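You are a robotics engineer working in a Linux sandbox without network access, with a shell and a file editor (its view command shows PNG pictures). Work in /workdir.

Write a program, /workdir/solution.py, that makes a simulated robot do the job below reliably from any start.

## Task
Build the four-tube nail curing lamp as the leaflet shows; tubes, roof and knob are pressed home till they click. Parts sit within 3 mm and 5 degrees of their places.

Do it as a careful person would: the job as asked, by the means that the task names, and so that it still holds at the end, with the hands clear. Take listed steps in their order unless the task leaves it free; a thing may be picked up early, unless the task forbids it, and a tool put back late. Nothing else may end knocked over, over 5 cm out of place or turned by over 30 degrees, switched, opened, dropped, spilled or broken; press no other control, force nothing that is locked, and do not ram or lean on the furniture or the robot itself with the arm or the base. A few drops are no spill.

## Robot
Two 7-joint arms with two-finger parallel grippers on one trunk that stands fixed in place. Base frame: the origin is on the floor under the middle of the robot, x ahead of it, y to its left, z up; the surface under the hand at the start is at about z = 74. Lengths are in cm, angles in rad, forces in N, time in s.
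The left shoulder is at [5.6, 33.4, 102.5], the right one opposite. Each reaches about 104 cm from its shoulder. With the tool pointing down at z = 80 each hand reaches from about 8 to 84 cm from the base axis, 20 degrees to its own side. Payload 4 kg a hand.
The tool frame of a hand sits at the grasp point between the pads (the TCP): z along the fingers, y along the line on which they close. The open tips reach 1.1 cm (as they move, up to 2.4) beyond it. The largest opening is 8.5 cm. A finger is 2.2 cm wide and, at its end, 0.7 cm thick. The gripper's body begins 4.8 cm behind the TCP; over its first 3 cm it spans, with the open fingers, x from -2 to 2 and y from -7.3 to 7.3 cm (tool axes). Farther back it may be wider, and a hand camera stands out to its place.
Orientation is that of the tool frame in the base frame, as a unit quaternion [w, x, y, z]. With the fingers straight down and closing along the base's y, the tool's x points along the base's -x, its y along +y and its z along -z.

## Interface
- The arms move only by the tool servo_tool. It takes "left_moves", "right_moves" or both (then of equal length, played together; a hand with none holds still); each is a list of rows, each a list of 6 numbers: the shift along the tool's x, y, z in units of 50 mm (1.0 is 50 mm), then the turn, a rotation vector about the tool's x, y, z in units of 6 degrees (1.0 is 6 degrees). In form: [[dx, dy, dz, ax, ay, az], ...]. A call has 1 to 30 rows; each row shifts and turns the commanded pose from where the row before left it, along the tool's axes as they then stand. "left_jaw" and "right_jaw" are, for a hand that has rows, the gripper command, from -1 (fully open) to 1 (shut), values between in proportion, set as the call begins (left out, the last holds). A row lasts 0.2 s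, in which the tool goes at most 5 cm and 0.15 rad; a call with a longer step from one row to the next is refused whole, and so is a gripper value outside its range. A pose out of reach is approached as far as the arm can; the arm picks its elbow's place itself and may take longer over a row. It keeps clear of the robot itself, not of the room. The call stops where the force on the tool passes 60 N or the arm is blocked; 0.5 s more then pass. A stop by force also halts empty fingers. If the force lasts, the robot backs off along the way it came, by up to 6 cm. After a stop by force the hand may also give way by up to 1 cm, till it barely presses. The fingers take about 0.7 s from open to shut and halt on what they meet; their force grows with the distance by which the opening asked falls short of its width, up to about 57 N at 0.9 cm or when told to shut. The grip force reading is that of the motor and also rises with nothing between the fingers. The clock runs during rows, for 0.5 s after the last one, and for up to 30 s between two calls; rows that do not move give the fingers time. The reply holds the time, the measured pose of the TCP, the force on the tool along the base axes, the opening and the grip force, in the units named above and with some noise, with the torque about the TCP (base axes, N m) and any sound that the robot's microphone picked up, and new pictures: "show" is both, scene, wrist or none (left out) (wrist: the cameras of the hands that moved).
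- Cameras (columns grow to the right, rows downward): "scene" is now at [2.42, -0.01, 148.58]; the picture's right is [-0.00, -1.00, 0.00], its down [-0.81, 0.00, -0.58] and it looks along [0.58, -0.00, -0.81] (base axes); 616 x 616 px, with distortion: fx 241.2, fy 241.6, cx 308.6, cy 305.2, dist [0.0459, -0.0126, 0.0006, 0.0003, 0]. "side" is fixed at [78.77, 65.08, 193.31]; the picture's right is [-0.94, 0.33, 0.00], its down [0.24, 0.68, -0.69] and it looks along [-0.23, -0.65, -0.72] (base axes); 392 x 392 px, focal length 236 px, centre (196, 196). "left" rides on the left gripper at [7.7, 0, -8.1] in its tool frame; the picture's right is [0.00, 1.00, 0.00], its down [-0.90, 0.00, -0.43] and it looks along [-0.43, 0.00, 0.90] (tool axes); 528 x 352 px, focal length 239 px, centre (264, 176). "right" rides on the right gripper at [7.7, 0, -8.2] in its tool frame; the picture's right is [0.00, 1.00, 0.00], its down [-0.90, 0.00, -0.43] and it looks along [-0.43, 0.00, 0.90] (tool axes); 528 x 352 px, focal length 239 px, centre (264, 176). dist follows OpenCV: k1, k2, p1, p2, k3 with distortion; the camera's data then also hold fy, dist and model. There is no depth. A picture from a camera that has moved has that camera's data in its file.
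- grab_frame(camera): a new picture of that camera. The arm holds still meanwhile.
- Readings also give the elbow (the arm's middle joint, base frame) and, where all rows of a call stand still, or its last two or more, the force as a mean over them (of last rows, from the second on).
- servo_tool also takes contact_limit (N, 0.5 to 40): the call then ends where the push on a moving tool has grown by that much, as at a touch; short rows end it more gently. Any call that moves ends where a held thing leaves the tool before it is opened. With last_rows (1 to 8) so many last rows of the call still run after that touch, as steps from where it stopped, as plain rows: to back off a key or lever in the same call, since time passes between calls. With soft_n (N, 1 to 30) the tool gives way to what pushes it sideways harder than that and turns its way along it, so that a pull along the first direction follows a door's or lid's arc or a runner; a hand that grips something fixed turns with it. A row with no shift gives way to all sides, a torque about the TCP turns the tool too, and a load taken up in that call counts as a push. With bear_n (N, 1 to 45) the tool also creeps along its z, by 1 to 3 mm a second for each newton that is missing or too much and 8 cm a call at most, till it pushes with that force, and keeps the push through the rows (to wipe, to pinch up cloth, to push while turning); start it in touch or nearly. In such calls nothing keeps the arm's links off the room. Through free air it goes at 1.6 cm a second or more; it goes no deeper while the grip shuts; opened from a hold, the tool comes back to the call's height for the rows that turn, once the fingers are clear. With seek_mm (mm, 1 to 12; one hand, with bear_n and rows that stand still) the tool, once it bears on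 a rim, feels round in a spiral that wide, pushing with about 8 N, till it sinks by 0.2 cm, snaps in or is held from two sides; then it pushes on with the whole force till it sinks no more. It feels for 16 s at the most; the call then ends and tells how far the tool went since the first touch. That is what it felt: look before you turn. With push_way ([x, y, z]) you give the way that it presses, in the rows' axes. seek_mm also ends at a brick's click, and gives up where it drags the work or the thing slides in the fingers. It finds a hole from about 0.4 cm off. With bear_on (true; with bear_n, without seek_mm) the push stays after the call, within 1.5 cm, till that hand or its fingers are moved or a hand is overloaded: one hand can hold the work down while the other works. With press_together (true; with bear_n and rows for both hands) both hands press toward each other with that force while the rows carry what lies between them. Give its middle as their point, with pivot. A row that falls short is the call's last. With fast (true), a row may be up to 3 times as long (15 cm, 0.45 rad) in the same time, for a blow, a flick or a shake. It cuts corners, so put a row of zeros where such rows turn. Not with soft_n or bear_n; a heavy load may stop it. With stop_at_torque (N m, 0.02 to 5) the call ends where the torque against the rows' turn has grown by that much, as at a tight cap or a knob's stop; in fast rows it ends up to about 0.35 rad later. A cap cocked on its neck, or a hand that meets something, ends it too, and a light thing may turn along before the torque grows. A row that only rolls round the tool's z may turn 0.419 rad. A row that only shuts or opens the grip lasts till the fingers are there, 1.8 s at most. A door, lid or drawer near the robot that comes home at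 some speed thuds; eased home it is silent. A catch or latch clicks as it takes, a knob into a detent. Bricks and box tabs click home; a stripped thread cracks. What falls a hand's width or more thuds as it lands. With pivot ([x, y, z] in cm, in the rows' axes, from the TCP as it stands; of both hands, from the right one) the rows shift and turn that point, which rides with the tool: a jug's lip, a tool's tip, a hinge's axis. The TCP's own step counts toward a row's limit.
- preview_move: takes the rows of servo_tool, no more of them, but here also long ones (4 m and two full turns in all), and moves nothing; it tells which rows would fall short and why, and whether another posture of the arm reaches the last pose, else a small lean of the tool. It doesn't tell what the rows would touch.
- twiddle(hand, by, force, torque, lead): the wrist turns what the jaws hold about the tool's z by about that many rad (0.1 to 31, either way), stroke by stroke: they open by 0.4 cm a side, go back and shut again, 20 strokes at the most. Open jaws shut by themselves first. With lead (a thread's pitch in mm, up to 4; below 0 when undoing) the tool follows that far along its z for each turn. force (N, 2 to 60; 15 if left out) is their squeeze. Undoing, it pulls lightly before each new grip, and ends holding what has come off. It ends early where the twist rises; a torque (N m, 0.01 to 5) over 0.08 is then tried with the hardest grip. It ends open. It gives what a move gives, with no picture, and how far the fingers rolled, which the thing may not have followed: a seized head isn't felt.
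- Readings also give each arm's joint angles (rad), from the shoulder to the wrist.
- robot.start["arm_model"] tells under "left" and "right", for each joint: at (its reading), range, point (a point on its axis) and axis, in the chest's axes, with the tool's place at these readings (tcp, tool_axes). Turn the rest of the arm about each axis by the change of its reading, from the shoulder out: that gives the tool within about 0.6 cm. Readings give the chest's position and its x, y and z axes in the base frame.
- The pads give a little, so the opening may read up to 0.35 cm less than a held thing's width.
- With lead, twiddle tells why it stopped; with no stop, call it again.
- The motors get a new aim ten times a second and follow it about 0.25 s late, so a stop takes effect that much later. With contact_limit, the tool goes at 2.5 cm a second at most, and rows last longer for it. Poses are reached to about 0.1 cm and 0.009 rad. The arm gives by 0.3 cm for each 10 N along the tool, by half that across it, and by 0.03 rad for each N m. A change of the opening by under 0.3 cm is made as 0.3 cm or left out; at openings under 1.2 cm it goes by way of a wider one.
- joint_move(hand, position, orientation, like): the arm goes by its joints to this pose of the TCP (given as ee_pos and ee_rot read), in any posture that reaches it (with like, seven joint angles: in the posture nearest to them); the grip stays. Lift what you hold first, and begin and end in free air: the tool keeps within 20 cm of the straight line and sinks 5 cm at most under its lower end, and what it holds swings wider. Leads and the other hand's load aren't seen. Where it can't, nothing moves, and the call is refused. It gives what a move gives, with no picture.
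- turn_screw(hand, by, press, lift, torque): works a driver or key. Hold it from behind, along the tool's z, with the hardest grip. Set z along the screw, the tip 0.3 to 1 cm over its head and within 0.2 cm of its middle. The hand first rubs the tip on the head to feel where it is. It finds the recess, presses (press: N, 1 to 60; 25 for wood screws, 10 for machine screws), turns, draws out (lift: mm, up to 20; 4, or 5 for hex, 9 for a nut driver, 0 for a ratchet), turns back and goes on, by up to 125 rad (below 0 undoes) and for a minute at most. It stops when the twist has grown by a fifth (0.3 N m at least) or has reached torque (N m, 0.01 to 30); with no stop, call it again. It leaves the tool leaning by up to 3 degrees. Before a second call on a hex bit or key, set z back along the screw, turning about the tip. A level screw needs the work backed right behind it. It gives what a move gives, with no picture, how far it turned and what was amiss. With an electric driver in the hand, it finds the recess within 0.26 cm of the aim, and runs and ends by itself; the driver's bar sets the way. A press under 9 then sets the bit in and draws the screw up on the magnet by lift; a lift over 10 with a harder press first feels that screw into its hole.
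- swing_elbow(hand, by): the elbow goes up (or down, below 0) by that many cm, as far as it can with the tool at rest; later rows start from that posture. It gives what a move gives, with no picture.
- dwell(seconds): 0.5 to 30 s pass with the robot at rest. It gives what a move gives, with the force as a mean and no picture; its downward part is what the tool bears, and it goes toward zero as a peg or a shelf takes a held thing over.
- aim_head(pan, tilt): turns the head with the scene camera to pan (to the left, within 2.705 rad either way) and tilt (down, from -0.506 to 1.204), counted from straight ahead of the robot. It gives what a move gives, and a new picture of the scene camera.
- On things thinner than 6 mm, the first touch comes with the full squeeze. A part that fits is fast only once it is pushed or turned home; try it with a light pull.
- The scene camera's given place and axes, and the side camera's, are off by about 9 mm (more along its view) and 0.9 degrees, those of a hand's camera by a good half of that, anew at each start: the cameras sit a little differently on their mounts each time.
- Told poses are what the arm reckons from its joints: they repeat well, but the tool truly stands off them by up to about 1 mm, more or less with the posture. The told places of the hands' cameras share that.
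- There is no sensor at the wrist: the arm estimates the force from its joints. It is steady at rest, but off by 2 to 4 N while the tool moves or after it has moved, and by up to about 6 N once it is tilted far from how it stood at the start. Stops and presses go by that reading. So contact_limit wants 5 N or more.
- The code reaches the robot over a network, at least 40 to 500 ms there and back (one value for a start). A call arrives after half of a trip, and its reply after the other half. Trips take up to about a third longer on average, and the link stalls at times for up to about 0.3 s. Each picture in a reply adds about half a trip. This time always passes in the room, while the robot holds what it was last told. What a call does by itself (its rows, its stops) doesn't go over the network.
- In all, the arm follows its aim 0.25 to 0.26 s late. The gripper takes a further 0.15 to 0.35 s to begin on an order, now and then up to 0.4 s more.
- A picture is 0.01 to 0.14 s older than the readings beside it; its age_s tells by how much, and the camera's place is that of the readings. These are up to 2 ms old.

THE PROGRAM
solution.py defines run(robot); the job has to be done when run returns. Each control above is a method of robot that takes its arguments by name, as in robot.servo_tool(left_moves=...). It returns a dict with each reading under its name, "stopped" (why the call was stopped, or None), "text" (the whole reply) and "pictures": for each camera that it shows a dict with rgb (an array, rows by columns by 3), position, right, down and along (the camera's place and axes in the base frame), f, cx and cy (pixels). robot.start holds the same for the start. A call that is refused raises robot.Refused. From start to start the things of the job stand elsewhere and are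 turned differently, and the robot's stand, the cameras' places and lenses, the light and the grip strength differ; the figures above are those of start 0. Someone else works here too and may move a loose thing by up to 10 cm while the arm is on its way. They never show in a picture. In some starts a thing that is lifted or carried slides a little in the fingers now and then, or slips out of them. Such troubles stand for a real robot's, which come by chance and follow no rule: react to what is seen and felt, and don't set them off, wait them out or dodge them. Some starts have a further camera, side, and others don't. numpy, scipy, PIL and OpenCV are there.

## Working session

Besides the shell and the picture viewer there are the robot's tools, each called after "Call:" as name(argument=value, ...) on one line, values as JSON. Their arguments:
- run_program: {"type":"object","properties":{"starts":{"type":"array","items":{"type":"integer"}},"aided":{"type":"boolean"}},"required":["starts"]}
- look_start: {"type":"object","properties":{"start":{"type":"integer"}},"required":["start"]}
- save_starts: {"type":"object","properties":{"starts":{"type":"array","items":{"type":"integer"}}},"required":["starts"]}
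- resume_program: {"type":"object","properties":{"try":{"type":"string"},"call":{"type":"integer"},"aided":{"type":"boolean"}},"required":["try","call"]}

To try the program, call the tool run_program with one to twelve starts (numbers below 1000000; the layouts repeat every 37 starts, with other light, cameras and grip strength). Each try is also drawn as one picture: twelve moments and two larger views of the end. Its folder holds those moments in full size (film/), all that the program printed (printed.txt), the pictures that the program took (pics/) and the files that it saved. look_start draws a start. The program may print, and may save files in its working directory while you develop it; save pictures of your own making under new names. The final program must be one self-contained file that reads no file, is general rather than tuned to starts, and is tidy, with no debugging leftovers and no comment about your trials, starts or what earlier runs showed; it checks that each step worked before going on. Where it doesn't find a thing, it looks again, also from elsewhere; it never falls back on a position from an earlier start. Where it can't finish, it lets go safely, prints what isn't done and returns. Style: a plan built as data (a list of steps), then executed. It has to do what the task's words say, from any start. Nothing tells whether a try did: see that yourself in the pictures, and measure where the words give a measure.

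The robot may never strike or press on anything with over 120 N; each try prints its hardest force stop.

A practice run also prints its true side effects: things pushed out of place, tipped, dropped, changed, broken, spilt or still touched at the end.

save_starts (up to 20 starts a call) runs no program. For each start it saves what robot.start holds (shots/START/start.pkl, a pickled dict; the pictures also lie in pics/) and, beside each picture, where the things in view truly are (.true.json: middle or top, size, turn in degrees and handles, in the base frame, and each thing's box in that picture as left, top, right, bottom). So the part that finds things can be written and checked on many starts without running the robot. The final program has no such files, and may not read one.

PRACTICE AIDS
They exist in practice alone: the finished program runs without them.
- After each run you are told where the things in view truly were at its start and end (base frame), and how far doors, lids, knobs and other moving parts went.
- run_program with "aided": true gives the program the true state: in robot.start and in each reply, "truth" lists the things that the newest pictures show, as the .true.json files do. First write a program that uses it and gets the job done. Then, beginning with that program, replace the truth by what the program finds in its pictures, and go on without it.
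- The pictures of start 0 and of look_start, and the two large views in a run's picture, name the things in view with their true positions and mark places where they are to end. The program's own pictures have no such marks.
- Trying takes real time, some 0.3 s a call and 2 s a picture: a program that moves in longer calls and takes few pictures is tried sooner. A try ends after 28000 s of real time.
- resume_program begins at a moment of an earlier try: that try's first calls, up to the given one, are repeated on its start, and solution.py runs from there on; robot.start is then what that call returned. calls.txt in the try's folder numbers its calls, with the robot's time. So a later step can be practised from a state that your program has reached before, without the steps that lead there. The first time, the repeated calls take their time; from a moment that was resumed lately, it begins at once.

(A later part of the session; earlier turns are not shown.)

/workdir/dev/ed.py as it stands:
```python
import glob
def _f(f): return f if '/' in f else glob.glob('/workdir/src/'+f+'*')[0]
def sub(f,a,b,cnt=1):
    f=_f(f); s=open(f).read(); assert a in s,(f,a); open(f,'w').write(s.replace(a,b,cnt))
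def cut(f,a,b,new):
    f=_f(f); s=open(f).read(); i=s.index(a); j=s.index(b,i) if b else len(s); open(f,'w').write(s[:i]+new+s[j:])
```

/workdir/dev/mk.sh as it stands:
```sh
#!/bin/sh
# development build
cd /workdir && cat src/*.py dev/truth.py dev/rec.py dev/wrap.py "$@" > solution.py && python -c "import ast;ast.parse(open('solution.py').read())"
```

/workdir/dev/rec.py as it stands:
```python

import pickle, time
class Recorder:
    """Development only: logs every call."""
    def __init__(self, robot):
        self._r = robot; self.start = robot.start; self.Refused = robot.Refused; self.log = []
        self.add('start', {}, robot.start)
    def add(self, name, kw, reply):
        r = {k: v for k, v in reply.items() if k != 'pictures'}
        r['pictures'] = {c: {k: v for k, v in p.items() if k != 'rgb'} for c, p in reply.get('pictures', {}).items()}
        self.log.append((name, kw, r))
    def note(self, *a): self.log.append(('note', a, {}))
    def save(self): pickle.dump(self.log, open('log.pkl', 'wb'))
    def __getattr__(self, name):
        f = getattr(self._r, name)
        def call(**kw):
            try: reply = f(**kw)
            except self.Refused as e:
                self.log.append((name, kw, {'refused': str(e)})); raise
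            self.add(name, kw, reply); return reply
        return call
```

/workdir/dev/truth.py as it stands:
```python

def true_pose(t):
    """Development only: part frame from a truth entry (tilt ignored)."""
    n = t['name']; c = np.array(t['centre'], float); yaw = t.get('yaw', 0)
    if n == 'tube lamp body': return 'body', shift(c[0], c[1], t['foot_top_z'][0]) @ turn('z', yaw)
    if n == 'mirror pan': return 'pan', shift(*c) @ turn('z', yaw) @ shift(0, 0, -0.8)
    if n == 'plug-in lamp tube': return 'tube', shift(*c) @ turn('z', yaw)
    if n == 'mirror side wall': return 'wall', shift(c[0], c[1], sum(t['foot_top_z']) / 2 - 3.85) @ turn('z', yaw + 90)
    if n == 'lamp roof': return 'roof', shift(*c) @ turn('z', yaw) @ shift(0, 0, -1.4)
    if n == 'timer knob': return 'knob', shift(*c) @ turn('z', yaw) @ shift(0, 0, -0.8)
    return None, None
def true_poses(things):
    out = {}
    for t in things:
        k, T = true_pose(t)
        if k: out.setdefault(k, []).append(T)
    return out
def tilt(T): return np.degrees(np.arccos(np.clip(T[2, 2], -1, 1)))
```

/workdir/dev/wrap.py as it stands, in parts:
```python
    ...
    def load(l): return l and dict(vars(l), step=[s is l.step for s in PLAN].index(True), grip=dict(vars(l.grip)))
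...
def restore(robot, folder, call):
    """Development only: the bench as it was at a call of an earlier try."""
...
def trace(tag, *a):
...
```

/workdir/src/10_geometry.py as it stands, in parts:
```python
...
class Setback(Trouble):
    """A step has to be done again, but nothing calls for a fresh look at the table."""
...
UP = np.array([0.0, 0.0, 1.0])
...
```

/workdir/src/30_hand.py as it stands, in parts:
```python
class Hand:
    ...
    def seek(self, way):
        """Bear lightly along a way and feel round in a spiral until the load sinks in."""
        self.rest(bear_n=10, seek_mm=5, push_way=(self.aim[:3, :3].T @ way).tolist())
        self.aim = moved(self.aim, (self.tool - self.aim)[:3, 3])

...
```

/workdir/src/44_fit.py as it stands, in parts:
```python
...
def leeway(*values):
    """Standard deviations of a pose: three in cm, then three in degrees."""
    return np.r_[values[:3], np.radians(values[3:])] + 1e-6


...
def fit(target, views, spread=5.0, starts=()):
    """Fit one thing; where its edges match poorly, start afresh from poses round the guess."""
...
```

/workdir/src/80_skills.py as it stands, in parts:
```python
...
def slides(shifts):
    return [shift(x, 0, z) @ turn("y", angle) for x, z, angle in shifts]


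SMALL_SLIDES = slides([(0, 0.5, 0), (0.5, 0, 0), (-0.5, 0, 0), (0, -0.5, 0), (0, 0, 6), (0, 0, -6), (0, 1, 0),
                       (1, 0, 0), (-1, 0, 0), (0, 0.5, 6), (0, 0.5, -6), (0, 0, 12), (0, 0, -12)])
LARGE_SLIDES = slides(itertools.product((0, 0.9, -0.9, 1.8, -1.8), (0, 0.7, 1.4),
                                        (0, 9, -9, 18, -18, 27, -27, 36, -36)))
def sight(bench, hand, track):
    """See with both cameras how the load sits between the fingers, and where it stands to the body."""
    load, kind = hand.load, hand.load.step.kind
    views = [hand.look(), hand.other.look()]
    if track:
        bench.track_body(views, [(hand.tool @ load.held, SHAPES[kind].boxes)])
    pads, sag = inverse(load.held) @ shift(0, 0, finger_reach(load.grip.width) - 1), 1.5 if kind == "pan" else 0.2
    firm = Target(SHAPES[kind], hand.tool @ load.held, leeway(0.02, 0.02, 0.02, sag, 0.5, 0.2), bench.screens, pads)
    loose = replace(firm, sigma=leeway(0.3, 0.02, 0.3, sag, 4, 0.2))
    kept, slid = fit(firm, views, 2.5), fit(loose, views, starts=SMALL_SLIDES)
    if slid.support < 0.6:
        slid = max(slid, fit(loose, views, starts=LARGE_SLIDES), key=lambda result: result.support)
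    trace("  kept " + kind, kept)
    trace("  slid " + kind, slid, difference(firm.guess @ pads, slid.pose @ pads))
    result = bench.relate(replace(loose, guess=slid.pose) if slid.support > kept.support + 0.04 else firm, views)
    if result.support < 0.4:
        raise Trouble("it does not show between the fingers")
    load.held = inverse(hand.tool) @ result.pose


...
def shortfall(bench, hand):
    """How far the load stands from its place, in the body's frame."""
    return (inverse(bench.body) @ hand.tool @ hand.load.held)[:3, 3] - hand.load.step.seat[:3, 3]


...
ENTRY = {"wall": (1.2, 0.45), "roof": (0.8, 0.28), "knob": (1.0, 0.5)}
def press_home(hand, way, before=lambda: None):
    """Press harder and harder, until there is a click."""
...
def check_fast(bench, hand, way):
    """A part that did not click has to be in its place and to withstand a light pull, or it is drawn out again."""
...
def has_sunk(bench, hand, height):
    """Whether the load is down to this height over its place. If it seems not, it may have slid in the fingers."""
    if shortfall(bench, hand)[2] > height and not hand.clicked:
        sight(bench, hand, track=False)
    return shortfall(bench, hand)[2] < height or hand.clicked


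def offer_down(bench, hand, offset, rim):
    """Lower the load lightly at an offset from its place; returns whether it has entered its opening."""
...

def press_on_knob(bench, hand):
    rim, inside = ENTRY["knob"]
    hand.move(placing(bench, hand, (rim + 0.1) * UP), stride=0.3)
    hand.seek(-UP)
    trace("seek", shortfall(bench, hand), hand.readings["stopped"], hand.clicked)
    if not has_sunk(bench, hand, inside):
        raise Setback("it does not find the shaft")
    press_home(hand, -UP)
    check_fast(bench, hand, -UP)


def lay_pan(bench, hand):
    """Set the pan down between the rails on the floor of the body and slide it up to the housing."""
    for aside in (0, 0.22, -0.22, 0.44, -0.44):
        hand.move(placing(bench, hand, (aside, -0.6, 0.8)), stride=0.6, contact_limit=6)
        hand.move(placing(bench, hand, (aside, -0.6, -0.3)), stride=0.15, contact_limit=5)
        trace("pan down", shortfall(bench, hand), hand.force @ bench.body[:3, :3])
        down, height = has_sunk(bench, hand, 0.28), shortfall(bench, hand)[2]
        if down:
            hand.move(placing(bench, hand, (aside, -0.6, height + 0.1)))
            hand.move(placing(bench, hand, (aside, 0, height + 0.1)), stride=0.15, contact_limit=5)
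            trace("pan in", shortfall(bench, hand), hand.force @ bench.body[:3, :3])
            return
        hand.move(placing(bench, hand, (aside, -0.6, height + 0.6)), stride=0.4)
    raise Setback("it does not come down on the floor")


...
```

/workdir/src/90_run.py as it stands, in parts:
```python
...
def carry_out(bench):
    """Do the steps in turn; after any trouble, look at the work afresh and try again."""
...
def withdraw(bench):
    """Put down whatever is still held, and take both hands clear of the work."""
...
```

```bash
cd /workdir; sed -n 110,200p src/44_fit.py; python - <<'EOF'
import glob,re
for d in sorted(glob.glob('/workdir/runs/0[34]*')):
    try: L=open(d+'/out.txt').read().splitlines()
    except OSError: continue
    K=[l for l in L if 'kept knob' in l]; S=[l for l in L if 'slid knob' in l]; R=[l for l in L if 'relate knob' in l]
    out=[]
    for k,s,r in zip(K,S,R):
        g=lambda l:(re.search(r'sup (\S+)',l).group(1),(re.search(r'tilt (\S+)',l) or [0,'?'])[1])
        v=re.findall(r'\[(.*?)\]',s)
        out.append('k%s s%s [%s|%s] r%s'%(g(k)[0],g(s)[0],' '.join(v[0].split()[::2]),v[1].split()[1],g(r)[1]))
    if out and 'r?' not in out[0]: print(d[-12:].replace('start',''),'  '.join(out[:2]))
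EOF
```

```text
def leeway(*values):
    """Standard deviations of a pose: three in cm, then three in degrees."""
    return np.r_[values[:3], np.radians(values[3:])] + 1e-6


@dataclass
class Fit:
    pose: np.ndarray
    support: float  # share of the expected edge points that were found
    count: int


PIXEL_NOISE = 1.2  # generous, as the errors along one edge go together


def edge_equations(shape, T, view, screens, spread):
    """Weighted edge offsets of one view with their derivatives by the thing's and the camera's pose."""
    if shape is not SHAPES["fingers"]:
        screens = [*screens, *view.screens]
    outline = visible_outline(shape, T, view, screens)
    if not len(outline[0]):
        return np.zeros(0), np.zeros((0, 6)), np.zeros((0, 6)), np.zeros(0)
    offset, weight, by_thing, by_camera = seek_edges(view, inverse(view.camera) @ T, outline, spread)
    root = np.sqrt(weight / (1 + (offset / (0.6 * spread)) ** 2) ** 2) / PIXEL_NOISE
    found = np.minimum(2.5 * weight, 1) * np.exp(-0.5 * (offset / 0.9) ** 2)
    return offset * root, by_thing * root[:, None], by_camera * root[:, None], found


def narrowing(spread):
    return np.r_[np.geomspace(spread, 1.2, 7), 1.2, 1.2]


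@dataclass
class Target:
    """A thing to be fitted. `sigma` ties it to the guess, along the axes of `pivot` (a frame that rides on it)."""
    shape: Shape
    guess: np.ndarray
    sigma: np.ndarray
    screens: list = ()
    pivot: np.ndarray = field(default_factory=pose)


def carried_over(pivot):
    """The matrix that turns a small motion of a frame into one of the thing on which it rides."""
    R, t = pivot[:3, :3], pivot[:3, 3]
    return np.block([[R, np.cross(t, R.T).T], [np.zeros((3, 3)), R]])


def fit_together(targets, views, spread, adrift=None):
    """Refine poses until the things' edges lie on those in the pictures. The view `adrift` may shift a little."""
    guesses = [target.guess @ target.pivot for target in targets] + [(adrift or views[0]).camera]
    sigma = np.concatenate([target.sigma for target in targets] + [leeway(0.12, 0.12, 0.12, 0.2, 0.2, 0.2)])
    frames = guesses
    for spread in narrowing(spread):
        normal = np.diag(sigma ** -2)
        pull = -normal @ np.concatenate([difference(A, B) for A, B in zip(guesses, frames)])
        found = [[] for _ in targets]
        for (index, target), view in itertools.product(enumerate(targets), views):
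            offset, by_thing, by_camera, hits = edge_equations(
                target.shape, frames[index] @ inverse(target.pivot), view, target.screens, spread)
            J = np.zeros((len(offset), len(sigma)))
            J[:, 6 * index:6 * index + 6] = by_thing @ carried_over(target.pivot)
            J[:, -6:] = by_camera * (view is adrift)
            normal, pull = normal + J.T @ J, pull + J.T @ offset
            found[index].extend(hits)
        frames = [T @ nudge(step) for T, step in zip(frames, np.linalg.solve(normal, pull).reshape(-1, 6))]
        if adrift:
            adrift.tool = frames[-1] @ inverse(adrift.hand.mount)
    return [Fit(T @ inverse(target.pivot), sum(hits) / max(len(hits), 12), len(hits))
            for T, target, hits in zip(frames, targets, found)]


def fit(target, views, spread=5.0, starts=()):
    """Fit one thing; where its edges match poorly, start afresh from poses round the guess."""
    best, = fit_together([target], views, spread)
    for start in starts:
        if best.support > 0.82:
            break
        guess = target.guess @ target.pivot @ start @ inverse(target.pivot)
        other, = fit_together([replace(target, guess=guess)], views, spread)
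        if other.support > best.support + 0.04:
            best = other
    return best


def around(*steps):
    return [shift(x * step, y * step, 0) for step in steps for x, y in ((1, 0), (-1, 0), (0, 1), (0, -1))]
/034_41 k0.82 s0.85 [-0.10 0.06|0.48] r0.3/0  k0.77 s0.82 [-0.10 0.06|0.59] r1.1/0
/034_51 k0.84 s0.87 [-0.04 0.02|0.34] r0.3/0  k0.81 s0.86 [-0.07 0.07|0.77] r1.5/0
/034_86 k0.83 s0.88 [-0.01 -0.07|0.72] r1.1/0  k0.87 s0.86 [-0.03 0.02|-0.04] r0.1/1
/034_99 k0.78 s0.78 [0.00 -0.01|0.55] r0.2/0  k0.78 s0.77 [0.01 0.01|-0.25] r0.2/0
036_186 k0.72 s0.80 [-0.03 -0.00|1.75] r2.0/0  k0.82 s0.82 [-0.01 0.01|0.33] r0.2/2
038_194 k0.74 s0.77 [0.06 -0.05|1.34] r0.2/0  k0.75 s0.82 [0.09 -0.04|-2.59] r2.4/0
038_195 k0.81 s0.85 [-0.02 -0.06|0.50] r0.2/0  k0.82 s0.83 [-0.02 -0.03|0.65] r0.2/0
038_196 k0.77 s0.81 [0.02 -0.04|2.30] r3.0/0  k0.85 s0.84 [0.00 -0.01|0.23] r0.1/3
038_200 k0.65 s0.74 [0.04 -0.09|-1.05] r1.2/0  k0.70 s0.71 [-0.00 0.02|-0.33] r0.1/1
038_201 k0.77 s0.81 [0.03 -0.05|2.41] r3.0/0  k0.80 s0.82 [0.00 0.01|0.34] r0.3/3
039_198 k0.74 s0.79 [-0.11 0.02|4.27] r3.8/0  k0.65 s0.75 [-0.04 0.10|-1.19] r1.7/0
039_202 k0.68 s0.75 [-0.00 -0.07|3.37] r2.8/0  k0.78 s0.80 [0.03 -0.03|0.30] r0.2/3
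039_203 k0.77 s0.84 [0.06 -0.08|0.51] r0.6/0  k0.79 s0.82 [-0.01 0.07|0.56] r0.2/1
039_206 k0.70 s0.76 [0.05 -0.13|1.81] r2.3/0  k0.79 s0.82 [0.01 -0.02|0.63] r0.1/2
039_207 k0.80 s0.81 [0.00 -0.04|-0.81] r0.1/0  k0.83 s0.83 [0.01 -0.04|0.19] r0.1/0
039_211 k0.72 s0.84 [0.07 -0.10|2.20] r2.6/0  k0.82 s0.82 [0.00 0.01|0.29] r0.3/2
040_213 k0.76 s0.86 [0.03 -0.07|2.17] r2.5/0  k0.82 s0.85 [0.04 -0.06|-0.22] r0.1/3
040_214 k0.62 s0.84 [-0.08 -0.05|1.82] r2.3/0  k0.75 s0.79 [0.02 -0.05|-0.36] r0.2/3
040_215 k0.87 s0.87 [0.03 -0.06|-0.38] r0.2/0  k0.81 s0.84 [0.08 -0.10|-0.24] r0.2/0
040_216 k0.80 s0.85 [-0.08 0.10|1.14] r1.3/0  k0.84 s0.84 [-0.04 0.05|-0.38] r0.1/1
040_217 k0.73 s0.78 [0.06 -0.07|-1.08] r2.6/0  k0.73 s0.75 [-0.01 0.02|0.88] r0.2/3
040_219 k0.71 s0.82 [0.10 -0.04|-7.31] r7.5/0  k0.81 s0.81 [0.01 0.01|0.28] r0.2/8
040_222 k0.78 s0.85 [-0.07 0.02|1.61] r2.0/0  k0.79 s0.79 [-0.00 0.00|0.33] r0.3/2
042_211 k0.69 s0.81 [0.04 -0.10|2.19] r2.6/0  k0.74 s0.75 [0.02 -0.03|0.24] r0.1/2
042_214 k0.74 s0.81 [-0.03 -0.05|2.44] r2.9/0  k0.76 s0.77 [0.04 -0.05|-0.70] r0.1/3
042_217 k0.71 s0.77 [0.06 -0.02|-1.21] r2.4/0  k0.75 s0.73 [0.04 -0.05|-0.20] r0.2/2
042_221 k0.76 s0.82 [-0.05 0.00|2.32] r2.6/0  k0.73 s0.77 [-0.04 0.06|0.35] r0.2/2
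043_214 k0.66 s0.67 [0.03 -0.04|0.67] r0.1/0  k0.71 s0.73 [0.02 -0.03|-0.25] r0.0/0
045_221 k0.80 s0.89 [-0.00 0.01|2.44] r3.0/0  k0.75 s0.83 [-0.05 0.07|-0.16] r0.2/3
```

```bash
cd /workdir; python - <<'EOF'
exec(open('/workdir/dev/ed.py').read())
sub('80','''SMALL_SLIDES = slides([(0, 0.5, 0), (0.5, 0, 0), (-0.5, 0, 0), (0, -0.5, 0), (0, 0, 6), (0, 0, -6), (0, 1, 0),
                       (1, 0, 0), (-1, 0, 0), (0, 0.5, 6), (0, 0.5, -6), (0, 0, 12), (0, 0, -12)])
''','''SMALL_SHIFTS = slides([(0, 0.5, 0), (0.5, 0, 0), (-0.5, 0, 0), (0, -0.5, 0), (0, 1, 0), (1, 0, 0), (-1, 0, 0)])
SMALL_TURNS = slides([(0, 0, 6), (0, 0, -6), (0, 0.5, 6), (0, 0.5, -6), (0, 0, 12), (0, 0, -12)])
''',1)
sub('80','''    loose = replace(firm, sigma=leeway(0.3, 0.02, 0.3, sag, 4, 0.2))
    kept, slid = fit(firm, views, 2.5), fit(loose, views, starts=SMALL_SLIDES)
''','''    turn_shows = kind != "knob"  # a knob is too stubby for a small turn to be measured
    loose = replace(firm, sigma=leeway(0.3, 0.02, 0.3, sag, 4 if turn_shows else 0.5, 0.2))
    kept, slid = fit(firm, views, 2.5), fit(loose, views, starts=SMALL_SHIFTS + SMALL_TURNS * turn_shows)
''',1)
cut('80','def press_on_knob(bench, hand):','def lay_pan(bench, hand):','''def press_on_knob(bench, hand):
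    """Lower the knob on its shaft, feel for the bore where it does not slip on at once, and press it home."""
    rim, inside = ENTRY["knob"]
    if not offer_down(bench, hand, np.zeros(3), rim):
        hand.seek(-UP)
        trace("seek", shortfall(bench, hand), hand.readings["stopped"], hand.clicked)
        beside = np.linalg.norm(shortfall(bench, hand)[:2]) > 0.7 and not hand.clicked
        if beside or not has_sunk(bench, hand, inside):
            raise Setback("it does not find the shaft")
    press_home(hand, -UP)
    check_fast(bench, hand, -UP)


''')
EOF
python dev/final.py; python - <<'EOF'
import cv2,glob,numpy as np
F=sorted(glob.glob('/workdir/runs/046_start1012/pics/*.png')); F=[f for f in F if 335<=int(f.split('/')[-1][:3])<=425]; print(len(F))
ims=[]
for f in F[:24]:
    i=cv2.resize(cv2.imread(f),None,fx=.72,fy=.72,interpolation=cv2.INTER_AREA); cv2.putText(i,f.split('/')[-1][:-4],(3,14),0,.5,(255,0,0),1); ims.append(i)
ims+=[ims[0]*0]*(-len(ims)%4)
cv2.imwrite('/workdir/pics/m.png',np.vstack([np.hstack(ims[i:i+4]) for i in range(0,len(ims),4)]))
EOF
```

```text
1935 lines; longest 120 False
24
```

View /workdir/pics/m.png

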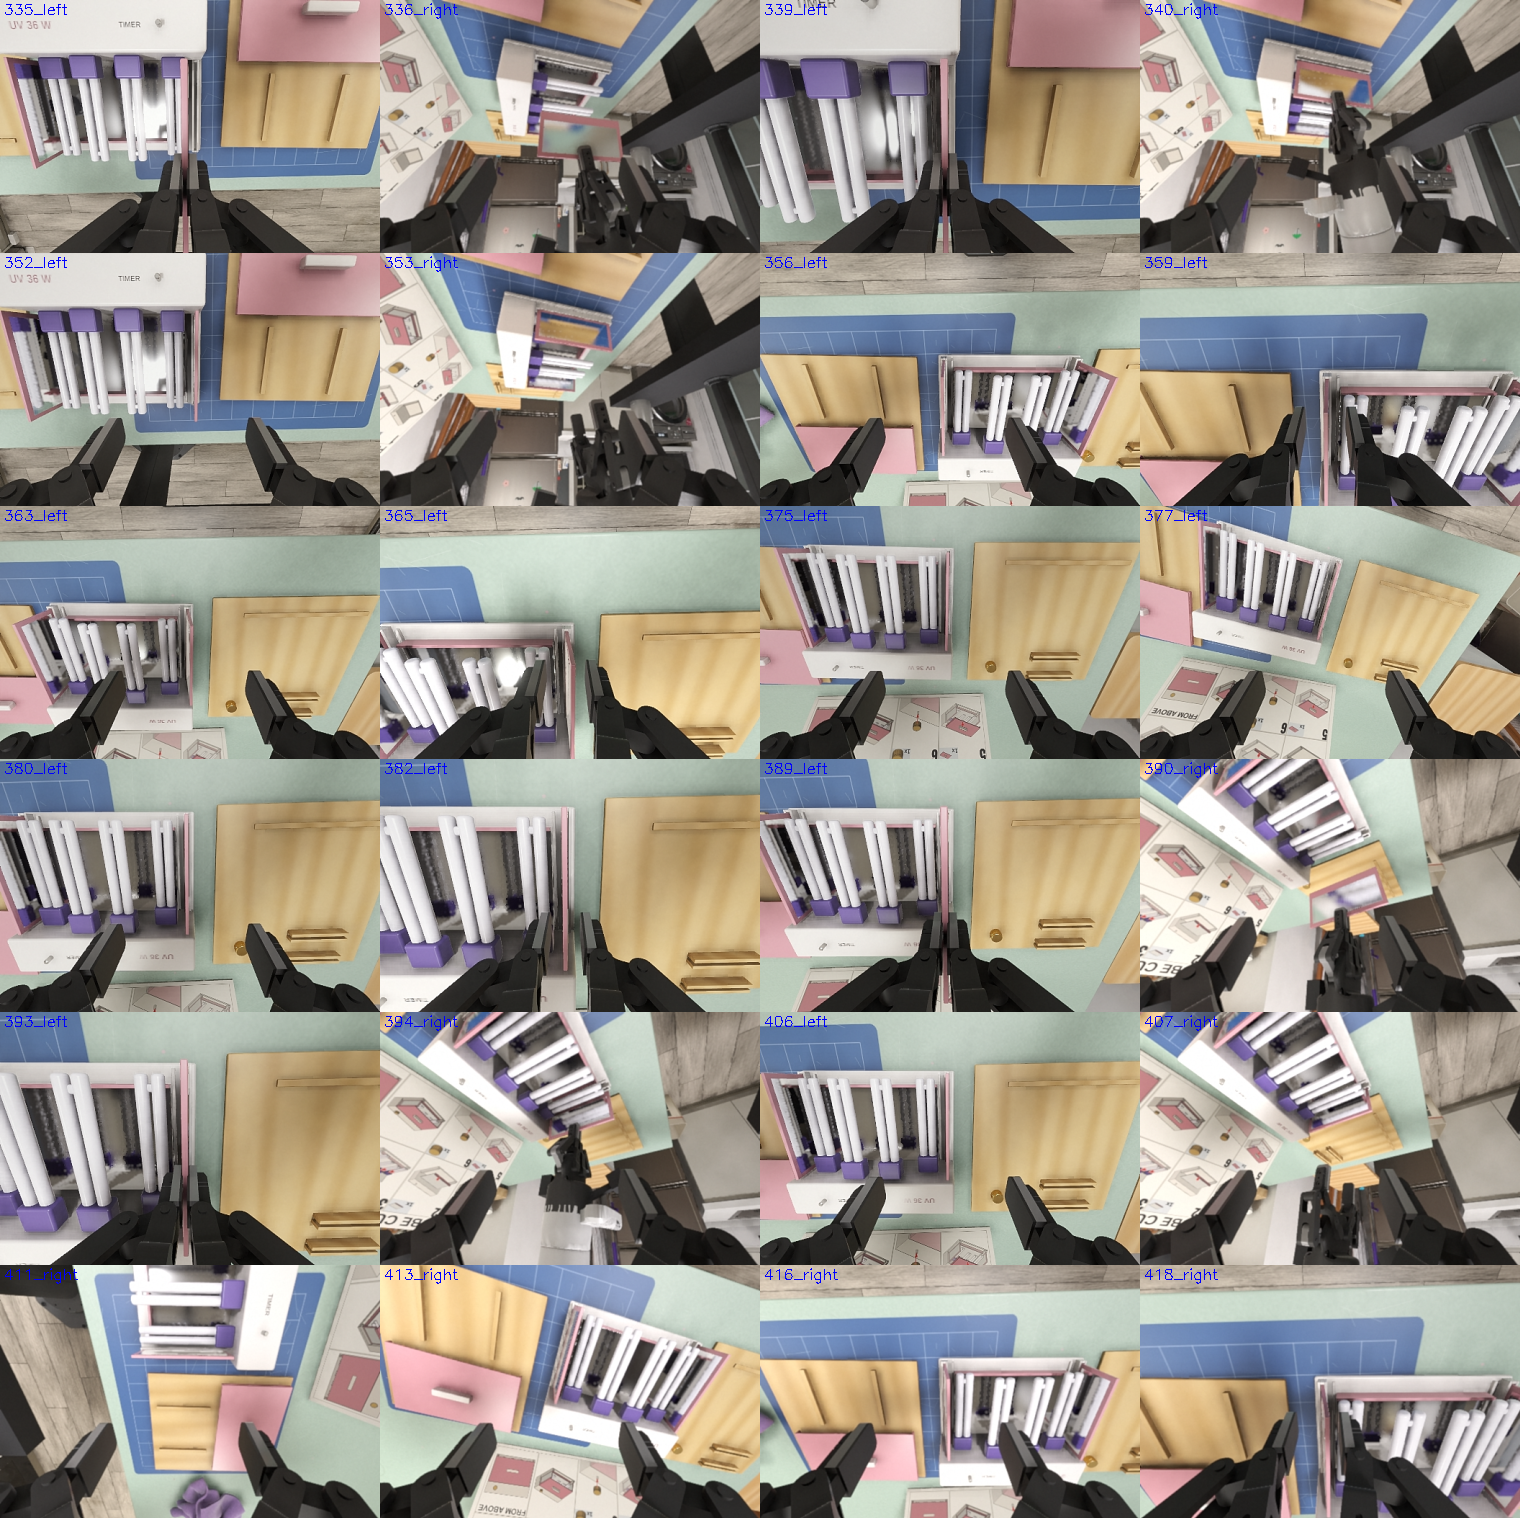

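```bash
cd /workdir; sh dev/mk.sh
```

```text
(no output)
```

Call:
run_program(starts=[1046,1049,1044,1068,1037,1054], aided=true)

```text
start 1046: the program ran to its end; ended at 846 s after 396 calls; force stops 0; side effects: none; picture: runs/051_start1046/film.png
truly, at the start (base frame, cm): tube lamp body middle [60.0, -8.0, 79.1], turned -90.0 degrees; mirror pan middle [50.6, -37.3, 76.3], turned -115.0 degrees; mirror side wall middle [71.0, 26.0, 78.6], turned -90.0 degrees; mirror side wall middle [76.0, 26.0, 78.6], turned -90.0 degrees; plug-in lamp tube middle [58.7, 32.0, 75.8], turned -90.0 degrees; plug-in lamp tube middle [58.7, 26.5, 75.8], turned -90.0 degrees; plug-in lamp tube middle [58.7, 21.0, 75.8], turned -90.0 degrees; plug-in lamp tube middle [58.7, 15.5, 75.8], turned -90.0 degrees; lamp roof middle [69.8, -36.4, 76.2], turned -92.0 degrees; timer knob middle [73.5, 12.5, 75.6], turned -90.0 degrees; lamp tube board middle [63.5, 21.5, 75.2], turned -90.0 degrees; lamp cover board middle [62.6, -36.1, 74.7], turned -92.0 degrees
truly, at the end (base frame, cm): tube lamp body middle [60.4, -8.0, 79.1], turned -91.0 degrees; mirror pan middle [58.7, -8.0, 75.9], turned -91.0 degrees; mirror side wall middle [57.9, 3.2, 78.9], turned 179.0 degrees; mirror side wall middle [57.4, -19.2, 78.9], turned -1.0 degrees; plug-in lamp tube middle [59.0, 0.1, 79.2], turned -91.0 degrees; plug-in lamp tube middle [58.6, -16.1, 79.2], turned -91.0 degrees; plug-in lamp tube middle [58.9, -5.3, 81.2], turned -91.0 degrees; plug-in lamp tube middle [58.7, -10.7, 81.2], turned -91.0 degrees; lamp roof middle [58.3, -8.0, 83.4], turned -92.0 degrees; timer knob middle [68.0, -15.2, 84.0], turned -105.0 degrees; lamp cover board middle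 [62.6, -36.1, 74.7], turned -92.0 degrees; purple towel middle [63.4, -66.7, 76.2], its own corners [[63.4, -59.2, 74.3], [51.9, -68.8, 74.9], [73.4, -73.3, 74.3], [60.9, -59.5, 79.7]], 29% lying open
The lamp is built.

start 1049: the program ran to its end; ended at 844 s after 429 calls; force stops 0; side effects: none; picture: runs/051_start1049/film.png
truly, at the start (base frame, cm): tube lamp body middle [60.0, -8.0, 79.1], turned -90.0 degrees; mirror pan middle [56.5, -37.7, 76.3], turned -92.0 degrees; mirror side wall middle [71.0, 26.0, 78.6], turned -90.0 degrees; mirror side wall middle [76.0, 26.0, 78.6], turned -90.0 degrees; plug-in lamp tube middle [58.7, 32.0, 75.8], turned -90.0 degrees; plug-in lamp tube middle [58.7, 26.5, 75.8], turned -90.0 degrees; plug-in lamp tube middle [58.7, 21.0, 75.8], turned -90.0 degrees; plug-in lamp tube middle [58.7, 15.5, 75.8], turned -90.0 degrees; lamp roof middle [71.1, -38.2, 76.2], turned -92.0 degrees; timer knob middle [73.5, 12.5, 75.6], turned -90.0 degrees; lamp tube board middle [63.5, 21.5, 75.2], turned -90.0 degrees; lamp cover board middle [63.9, -37.9, 74.7], turned -92.0 degrees
truly, at the end (base frame, cm): tube lamp body middle [59.5, -8.3, 79.1], turned -91.0 degrees; mirror pan middle [57.8, -8.3, 75.9], turned -91.0 degrees; mirror side wall middle [57.0, 3.0, 78.9], turned 179.0 degrees; mirror side wall middle [56.7, -19.4, 78.9], turned -1.0 degrees; plug-in lamp tube middle [58.1, -0.2, 79.2], turned -91.0 degrees; plug-in lamp tube middle [57.8, -16.4, 79.2], turned -91.0 degrees; plug-in lamp tube middle [58.0, -5.6, 81.2], turned -91.0 degrees; plug-in lamp tube middle [57.9, -11.0, 81.2], turned -91.0 degrees; lamp roof middle [57.4, -8.3, 83.4], turned -91.0 degrees; timer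 knob middle [67.2, -15.4, 84.0], turned -108.0 degrees; lamp cover board middle [63.9, -37.9, 74.7], turned -92.0 degrees; purple towel middle [63.4, -66.7, 76.2], its own corners [[63.4, -59.2, 74.3], [51.9, -68.8, 74.9], [73.4, -73.3, 74.3], [60.9, -59.5, 79.7]], 29% lying open
stand in the right wall: it slipped out of the fingers
The lamp is built.

start 1044: the program ran to its end; ended at 855 s after 405 calls; force stops 0; side effects: none; picture: runs/051_start1044/film.png
truly, at the start (base frame, cm): tube lamp body middle [60.0, -8.0, 79.1], turned -90.0 degrees; mirror pan middle [52.1, -35.8, 76.3], turned -123.0 degrees; mirror side wall middle [71.0, 26.0, 78.6], turned -90.0 degrees; mirror side wall middle [76.0, 26.0, 78.6], turned -90.0 degrees; plug-in lamp tube middle [58.7, 32.0, 75.8], turned -90.0 degrees; plug-in lamp tube middle [58.7, 26.5, 75.8], turned -90.0 degrees; plug-in lamp tube middle [58.7, 21.0, 75.8], turned -90.0 degrees; plug-in lamp tube middle [58.7, 15.5, 75.8], turned -90.0 degrees; lamp roof middle [70.9, -36.9, 76.2], turned -92.0 degrees; timer knob middle [73.5, 12.5, 75.6], turned -90.0 degrees; lamp cover board middle [63.7, -36.6, 74.7], turned -92.0 degrees; lamp tube board middle [63.5, 21.5, 75.2], turned -90.0 degrees
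truly, at the end (base frame, cm): tube lamp body middle [59.8, -8.7, 79.1], turned -92.0 degrees; mirror pan middle [58.1, -8.6, 75.9], turned -92.0 degrees; mirror side wall middle [57.5, 2.6, 78.9], turned 178.0 degrees; mirror side wall middle [56.8, -19.8, 78.9], turned -2.0 degrees; plug-in lamp tube middle [58.5, -0.6, 79.2], turned -92.0 degrees; plug-in lamp tube middle [58.0, -16.7, 79.2], turned -92.0 degrees; plug-in lamp tube middle [58.3, -6.0, 81.2], turned -92.0 degrees; plug-in lamp tube middle [58.2, -11.4, 81.2], turned -92.0 degrees; lamp roof middle [57.7, -8.6, 83.4], turned -92.0 degrees; timer knob middle [67.4, -15.9, 84.0], turned -105.0 degrees; lamp cover board middle [63.7, -36.6, 74.7], turned -92.0 degrees; purple towel middle [63.4, -66.7, 76.2], its own corners [[63.4, -59.2, 74.3], [51.9, -68.8, 74.9], [73.4, -73.3, 74.3], [60.9, -59.5, 79.7]], 29% lying open
The lamp is built.

start 1068: the program ran to its end; ended at 970 s after 430 calls; force stops 0; side effects: none; picture: runs/051_start1068/film.png
truly, at the start (base frame, cm): tube lamp body middle [60.0, -8.0, 79.1], turned -90.0 degrees; mirror pan middle [55.7, -38.9, 76.3], turned -87.0 degrees; mirror side wall middle [71.0, 26.0, 78.6], turned -90.0 degrees; mirror side wall middle [76.0, 26.0, 78.6], turned -90.0 degrees; plug-in lamp tube middle [58.7, 32.0, 75.8], turned -90.0 degrees; plug-in lamp tube middle [58.7, 26.5, 75.8], turned -90.0 degrees; plug-in lamp tube middle [58.7, 21.0, 75.8], turned -90.0 degrees; plug-in lamp tube middle [58.7, 15.5, 75.8], turned -90.0 degrees; lamp roof middle [70.3, -38.2, 76.2], turned -87.0 degrees; timer knob middle [73.5, 12.5, 75.6], turned -90.0 degrees; lamp tube board middle [63.5, 21.5, 75.2], turned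 -90.0 degrees
truly, at the end (base frame, cm): tube lamp body middle [59.9, -8.8, 79.1], turned -92.0 degrees; mirror pan middle [58.1, -8.8, 75.9], turned -92.0 degrees; mirror side wall middle [57.6, 2.5, 78.9], turned 178.0 degrees; mirror side wall middle [56.7, -20.0, 78.9], turned -2.0 degrees; plug-in lamp tube middle [58.6, -0.7, 79.2], turned -92.0 degrees; plug-in lamp tube middle [58.0, -16.9, 79.2], turned -92.0 degrees; plug-in lamp tube middle [58.4, -6.1, 81.2], turned -92.0 degrees; plug-in lamp tube middle [58.2, -11.5, 81.2], turned -92.0 degrees; lamp roof middle [57.8, -8.7, 83.4], turned -92.0 degrees; timer knob middle [67.4, -16.1, 84.0], turned -106.0 degrees; lamp cover board middle [63.1, -38.5, 74.7], turned -87.0 degrees; purple towel middle [63.4, -66.7, 76.2], its own corners [[63.4, -59.2, 74.3], [51.9, -68.8, 74.9], [73.4, -73.3, 74.3], [60.9, -59.5, 79.7]], 29% lying open
check the walls: a wall had tipped
The lamp is built.

start 1037: the program ran to its end; ended at 799 s after 399 calls; force stops 0; side effects: none; picture: runs/051_start1037/film.png
truly, at the start (base frame, cm): tube lamp body middle [60.0, 7.0, 79.1], turned -90.0 degrees; mirror pan middle [50.8, -22.5, 76.3], turned 79.0 degrees; mirror side wall middle [71.0, 41.0, 78.6], turned -90.0 degrees; mirror side wall middle [76.0, 41.0, 78.6], turned -90.0 degrees; plug-in lamp tube middle [58.7, 47.0, 75.8], turned -90.0 degrees; plug-in lamp tube middle [58.7, 41.5, 75.8], turned -90.0 degrees; plug-in lamp tube middle [58.7, 36.0, 75.8], turned -90.0 degrees; plug-in lamp tube middle [58.7, 30.5, 75.8], turned -90.0 degrees; lamp roof middle [78.0, -28.8, 75.8], turned 4.0 degrees; timer knob middle [73.5, 27.5, 75.6], turned -90.0 degrees; lamp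 tube board middle [63.5, 36.5, 75.2], turned -90.0 degrees; lamp cover board middle [63.7, -23.5, 74.7], turned -91.0 degrees
truly, at the end (base frame, cm): tube lamp body middle [60.1, 6.9, 79.1], turned -91.0 degrees; mirror pan middle [58.4, 6.9, 75.9], turned -91.0 degrees; mirror side wall middle [57.7, 18.2, 78.9], turned 179.0 degrees; mirror side wall middle [57.2, -4.3, 78.9], turned 179.0 degrees; plug-in lamp tube middle [58.7, 15.0, 79.2], turned -91.0 degrees; plug-in lamp tube middle [58.4, -1.2, 79.2], turned -91.0 degrees; plug-in lamp tube middle [58.6, 9.6, 81.2], turned -91.0 degrees; plug-in lamp tube middle [58.5, 4.2, 81.2], turned -91.0 degrees; lamp roof middle [58.0, 6.9, 83.4], turned 89.0 degrees; timer knob middle [67.8, -0.3, 84.0], turned -105.0 degrees; purple towel middle [63.4, -51.7, 76.2], its own corners [[63.4, -44.2, 74.3], [51.9, -53.8, 74.9], [73.4, -58.3, 74.3], [60.9, -44.5, 79.7]], 29% lying open; lamp tube board middle [63.5, 36.5, 75.2], turned -90.0 degrees
The lamp is built.

start 1054: the program ran to its end; ended at 846 s after 407 calls; force stops 0; side effects: none; picture: runs/051_start1054/film.png
truly, at the start (base frame, cm): tube lamp body middle [60.0, 7.0, 79.1], turned -90.0 degrees; mirror pan middle [53.4, -21.2, 76.3], turned -95.0 degrees; mirror side wall middle [71.0, 41.0, 78.6], turned -90.0 degrees; mirror side wall middle [76.0, 41.0, 78.6], turned -90.0 degrees; plug-in lamp tube middle [58.7, 47.0, 75.8], turned -90.0 degrees; plug-in lamp tube middle [58.7, 41.5, 75.8], turned -90.0 degrees; plug-in lamp tube middle [58.7, 36.0, 75.8], turned -90.0 degrees; plug-in lamp tube middle [58.7, 30.5, 75.8], turned -90.0 degrees; lamp roof middle [68.0, -22.6, 76.2], turned -95.0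 degrees; timer knob middle [73.5, 27.5, 75.6], turned -90.0 degrees; lamp tube board middle [63.5, 36.5, 75.2], turned -90.0 degrees; lamp cover board middle [60.8, -21.9, 74.7], turned -95.0 degrees
truly, at the end (base frame, cm): tube lamp body middle [59.8, 6.2, 79.1], turned -92.0 degrees; mirror pan middle [58.1, 6.4, 75.9], turned -92.0 degrees; mirror side wall middle [57.6, 17.5, 78.9], turned 178.0 degrees; mirror side wall middle [56.8, -4.9, 78.9], turned 178.0 degrees; plug-in lamp tube middle [58.5, 14.4, 79.2], turned -92.0 degrees; plug-in lamp tube middle [58.0, -1.8, 79.2], turned -92.0 degrees; plug-in lamp tube middle [58.3, 9.0, 81.2], turned -92.0 degrees; plug-in lamp tube middle [58.2, 3.6, 81.2], turned -92.0 degrees; lamp roof middle [57.7, 6.3, 83.4], turned -92.0 degrees; timer knob middle [67.4, -1.1, 84.0], turned -107.0 degrees; purple towel middle [63.4, -51.7, 76.2], its own corners [[63.4, -44.2, 74.3], [51.9, -53.8, 74.9], [73.4, -58.3, 74.3], [60.9, -44.5, 79.7]], 29% lying open; lamp tube board middle [63.5, 36.5, 75.2], turned -90.0 degrees; lamp cover board middle [60.8, -21.9, 74.7], turned -95.0 degrees
The lamp is built.
```

```bash
cd /workdir; python dev/score.py 051 | cut -c1-220; for d in runs/051_*; do echo $d; sed -n '/===== press on the timer knob/,$p' $d/out.txt | grep "relate knob\|poke\|seek\|press \|lean\|TROUBLE" | cut -c1-170 | grep -v =====; done; grep -h " lean " runs/051_*/out.txt | awk '{printf "%s/%s ", $4, $5}'
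```

```text
051_start1037 798s body moved 0.1/1 | p0.03 t0.03 t0.03 t0.03 t0.03 w0.06 w0.12 r0.04 k0.10 lean 0,0 | offers 4 pokes 4 clicks 20,20,20,20,36,20
051_start1044 854s body moved 0.7/2 | p0.04 t0.06 t0.05 t0.07 t0.07 w0.09 w0.01 r0.03 k0.12 lean 0,0 | offers 4 pokes 4 clicks 28,20,28,20,36,36
      stop 383 stopped in row 7 (left hand): the arm was blocked (hand on something outside); the commanded pose is now the m
051_start1046 845s body moved 0.4/1 | p0.03 t0.03 t0.11 t0.03 t0.11 w0.11 w0.21 r0.04 k0.07 lean 0,0 | offers 4 pokes 4 clicks 20,20,36,28
051_start1049 844s body moved 0.6/1 | p0.03 t0.03 t0.03 t0.03 t0.03 w0.11 w0.05 r0.04 k0.08 lean 0,0 | offers 5 pokes 4 clicks 28,20,28,20,28,28
      290 535.2 TROUBLE it slipped out of the fingers 
      stop 289 stopped in row 4 (left hand): the held thing left the tool; the commanded pose is now the measured one
051_start1054 845s body moved 0.8/2 | p0.14 t0.06 t0.05 t0.07 t0.06 w0.02 w0.01 r0.03 k0.10 lean 0,0 | offers 4 pokes 4 clicks 28,20,45,28
051_start1068 968s body moved 0.8/2 | p0.12 t0.06 t0.09 t0.07 t0.08 w0.09 w0.23[ 0.10 -0.21  0.00] r0.03 k0.03 lean 0,0 | offers 4 pokes 4 clicks 28,28,20,28,28,28
      328 731.0 TROUBLE a wall had tipped 
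runs/051_start1037
369 742.4   relate knob sup 0.79 n63 [-0.00 -0.00  0.01][-0.04  0.01  0.00] ERR [-0.03 -0.02 -0.10] 14.8 tilt 0.0/0
373 746.5   relate knob sup 0.81 n65 [-0.00 -0.00  0.00][-0.05  0.02 -0.00] ERR [ 0.03 -0.10 -0.01] 14.8 tilt 0.1/0
376 751.6 poke [ 0.00  0.00  0.00] [ 0.05  0.04  0.16] [-1.50  0.17  3.20]  False 
377 753.6 press 20 [ 0.04  0.04  0.06] [-6.10  5.40 20.30] [ 1.40 -2.40 -1.40] True 
388 775.8 lean 0.5 0.91 
394 789.3 lean -0.0 0.87 
runs/051_start1044
373 785.2   relate knob sup 0.71 n60 [-0.01 -0.01  0.01][-0.07  0.04  0.00] ERR [-0.01 -0.06 -0.09] 15.4 tilt 0.1/0
377 791.3   relate knob sup 0.74 n58 [-0.01 -0.01  0.00][-0.06  0.03  0.00] ERR [-0.03 -0.02 -0.08] 15.4 tilt 0.1/0
380 796.8 poke [ 0.00  0.00  0.00] [ 0.03  0.06  0.10] [-1.91  0.44  2.40]  False 
381 798.9 press 20 [ 0.05  0.09  0.08] [-7.60  8.60 20.40] [ 0.50  1.90 -1.90] False 
382 801.1 press 28 [ 0.06  0.08  0.09] [-4.80  5.60 27.40] [ 0.50  1.90 -1.90] False 
383 803.8 press 36 [ 0.04  0.09 -0.07] [-1.70  2.40  2.00] [ 1.10  2.90 -1.90] True 
394 830.7 lean 0.5 0.88 
400 845.5 lean -0.0 0.73 
runs/051_start1046
365 778.7   relate knob sup 0.67 n62 [-0.01 -0.01  0.01][-0.06  0.03 -0.00] ERR [ 0.01 -0.06 -0.07] 14.6 tilt 0.1/0
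369 784.9   relate knob sup 0.67 n61 [ 0.00 -0.00  0.00][-0.02  0.01 -0.00] ERR [ 0.03 -0.06 -0.07] 14.6 tilt 0.1/0
372 790.2 poke [ 0.00  0.00  0.00] [ 0.03  0.10  0.13] [ 0.17  1.10  1.30]  False 
373 792.3 press 20 [ 0.03  0.12  0.11] [-6.90  5.90 19.20] [-0.80 -2.50 -0.90] False 
374 794.5 press 28 [ 0.00  0.11 -0.01] [-4.80  5.80 27.60] [-0.70 -2.70 -1.00] True 
385 821.8 lean 0.5 0.87 
391 836.2 lean -0.0 0.86 
runs/051_start1049
396 782.8   relate knob sup 0.69 n59 [-0.00 -0.01 -0.01][ 0.01 -0.01 -0.00] ERR [ 0.04 -0.01 -0.00] 15.2 tilt 0.2/0
400 789.0   relate knob sup 0.66 n58 [-0.00 -0.00  0.00][ 0.01 -0.01 -0.00] ERR [ 0.01 -0.01 -0.00] 15.2 tilt 0.1/0
403 793.9 poke [ 0.00  0.00  0.00] [ 0.05  0.05  0.24] [-0.41  0.39  5.00]  False 
404 795.9 press 20 [ 0.06  0.08  0.22] [-7.00  6.20 19.90] [-0.40  1.80  0.40] False 
405 797.8 press 28 [ 0.01  0.09  0.10] [-5.10  5.30 26.90] [-0.40  1.70  0.40] True 
416 822.4 lean 0.0 0.89 
422 835.8 lean -0.0 0.82 
runs/051_start1054
374 782.0   relate knob sup 0.80 n67 [-0.00  0.00 -0.00][ 0.03 -0.01 -0.00] ERR [-0.06 -0.05 -0.03] 14.9 tilt 0.1/0
378 787.5   relate knob sup 0.81 n68 [ 0.00  0.00  0.00][ 0.06 -0.01 -0.00] ERR [-0.12 -0.09 -0.06] 14.9 tilt 0.1/0
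381 793.6 poke [ 0.00  0.00  0.00] [ 0.03  0.03  0.17] [-0.37 -0.71  2.50]  False 
382 795.6 press 20 [ 0.05  0.04  0.14] [-7.10  4.10 20.50] [-0.60 -0.80 -1.10] False 
383 797.7 press 28 [ 0.02 -0.00  0.02] [-6.20  3.10 28.20] [-0.50 -0.90 -1.10] True 
394 821.2 lean 1.0 0.92 
400 834.3 lean -0.0 0.87 
runs/051_start1068
399 898.2   relate knob sup 0.81 n59 [-0.00 -0.01 -0.04][-0.03  0.01 -0.00] ERR [ 0.04  0.04  0.04] 14.8 tilt 0.2/0
403 906.4   relate knob sup 0.74 n56 [ 0.00 -0.00  0.00][-0.04  0.02 -0.00] ERR [ 0.03  0.08  0.08] 14.8 tilt 0.2/0
406 912.6 poke [ 0.00  0.00  0.00] [ 0.04  0.07  0.28] [-1.44  0.95  0.90] STOP the force on the tool cha False 
407 914.9 press 20 [ 0.05  0.11  0.25] [-5.70  8.10 19.70] [-0.60 -4.20 -2.10] False 
408 917.1 press 28 [ 0.00  0.09  0.13] [-6.30  7.00 27.30] [-0.70 -4.10 -2.30] True 
419 944.9 lean 0.5 0.91 
425 959.8 lean 0.5 0.88 
0.5/0.97 -0.0/0.9 0.5/0.91 -0.0/0.87 0.5/0.96 -0.0/0.85 0.5/0.88 -0.0/0.73 0.5/0.93 -0.5/0.88 0.5/0.87 -0.0/0.86 0.0/0.95 -0.0/0.91 0.0/0.89 -0.0/0.82 0.5/0.87 -0.0/0.83 1.0/0.92 -0.0/0.87 1.0/0.96 -4.5/0.93 1.0/0.97 0.5/0.95 0.5/0.91 0.5/0.88 
```

```bash
cd /workdir; cat > dev/x7.py <<'EOF'

def experiment(robot):
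    global placing
    true_placing = placing
    b = restore(robot, "051_start1046", 358)
    def placing(bench, hand, offset=(0, 0, 0)):
        extra = {1: (0.75, 0.4, 0), 2: (0.25, -0.15, 0)}.get(hand.load.offers, (0, 0, 0))
        return true_placing(bench, hand, np.add(offset, extra))
    carry_out(b); withdraw(b)
    print("Not done:", [s.name for s in b.to_do])
EOF
sh dev/mk.sh dev/x7.py; sed -n '/===== press on the timer knob/,$p' runs/051_start1046/out.txt | cut -c1-60 | head -8
```

```text
345 733.5 ===== press on the timer knob 
352 751.6 recognise knob sup 0.64 n45 ERR [ 0.08 -0.05 -0.06
354 754.9 recognise knob sup 0.80 n45 ERR [ 0.08 -0.06 -0.06
354 754.9 part knob [ 73.44  12.42  74.74] h-0.0 t0.0 ERR [ 
365 778.7   kept body sup 0.67 n475 ERR [ 0.04  0.01 -0.07] 
365 778.7   shifted body sup 0.66 n472 ERR [ 0.06  0.02 -0.0
365 778.7   kept knob sup 0.66 n62 ERR [ 0.01 -0.06 -0.07] 1
365 778.7   slid knob sup 0.69 n61 [ 0.01 -0.00 -0.05][ 0.00
```

```bash
cd /workdir; sed -i 's/"051_start1046", 358/"051_start1046", 345/' dev/x7.py; sh dev/mk.sh dev/x7.py
```

```text
(no output)
```

Call:
resume_program(try="051_start1046", call=345, aided=true)

```text
start 1046: the program ran to its end; ended at 1155 s after 157 calls; force stops 0; side effects: none; picture: runs/052_start1046/film.png
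truly, at the start (base frame, cm): tube lamp body middle [60.0, -8.0, 79.1], turned -90.0 degrees; mirror pan middle [50.6, -37.3, 76.3], turned -115.0 degrees; mirror side wall middle [71.0, 26.0, 78.6], turned -90.0 degrees; mirror side wall middle [76.0, 26.0, 78.6], turned -90.0 degrees; plug-in lamp tube middle [58.7, 32.0, 75.8], turned -90.0 degrees; plug-in lamp tube middle [58.7, 26.5, 75.8], turned -90.0 degrees; plug-in lamp tube middle [58.7, 21.0, 75.8], turned -90.0 degrees; plug-in lamp tube middle [58.7, 15.5, 75.8], turned -90.0 degrees; lamp roof middle [69.8, -36.4, 76.2], turned -92.0 degrees; timer knob middle [73.5, 12.5, 75.6], turned -90.0 degrees; lamp tube board middle [63.5, 21.5, 75.2], turned -90.0 degrees; lamp cover board middle [62.6, -36.1, 74.7], turned -92.0 degrees
truly, at the end (base frame, cm): tube lamp body middle [60.5, -8.1, 79.1], turned -91.0 degrees; mirror pan middle [58.8, -8.1, 75.9], turned -91.0 degrees; mirror side wall middle [57.9, 3.1, 78.9], turned 179.0 degrees; mirror side wall middle [57.7, -19.3, 78.9], turned -1.0 degrees; plug-in lamp tube middle [59.0, 0.0, 79.2], turned -91.0 degrees; plug-in lamp tube middle [58.8, -16.2, 79.2], turned -91.0 degrees; plug-in lamp tube middle [58.9, -5.4, 81.2], turned -91.0 degrees; plug-in lamp tube middle [58.9, -10.8, 81.2], turned -91.0 degrees; lamp roof middle [58.4, -8.1, 83.4], turned -91.0 degrees; timer knob middle [68.2, -15.2, 84.0], turned -99.0 degrees; lamp cover board middle [62.6, -36.1, 74.7], turned -92.0 degrees; purple towel middle [63.4, -66.7, 76.2], its own corners [[63.4, -59.2, 74.3], [51.9, -68.8, 74.9], [73.4, -73.3, 74.3], [60.9, -59.5, 79.7]], 29% lying open
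press on the timer knob: it does not find the shaft
press on the timer knob: it has turned in the fingers
press on the timer knob: it was put back
press on the timer knob: it did not click
press on the timer knob: it has turned in the fingers
press on the timer knob: it was put back
Not done: []
```

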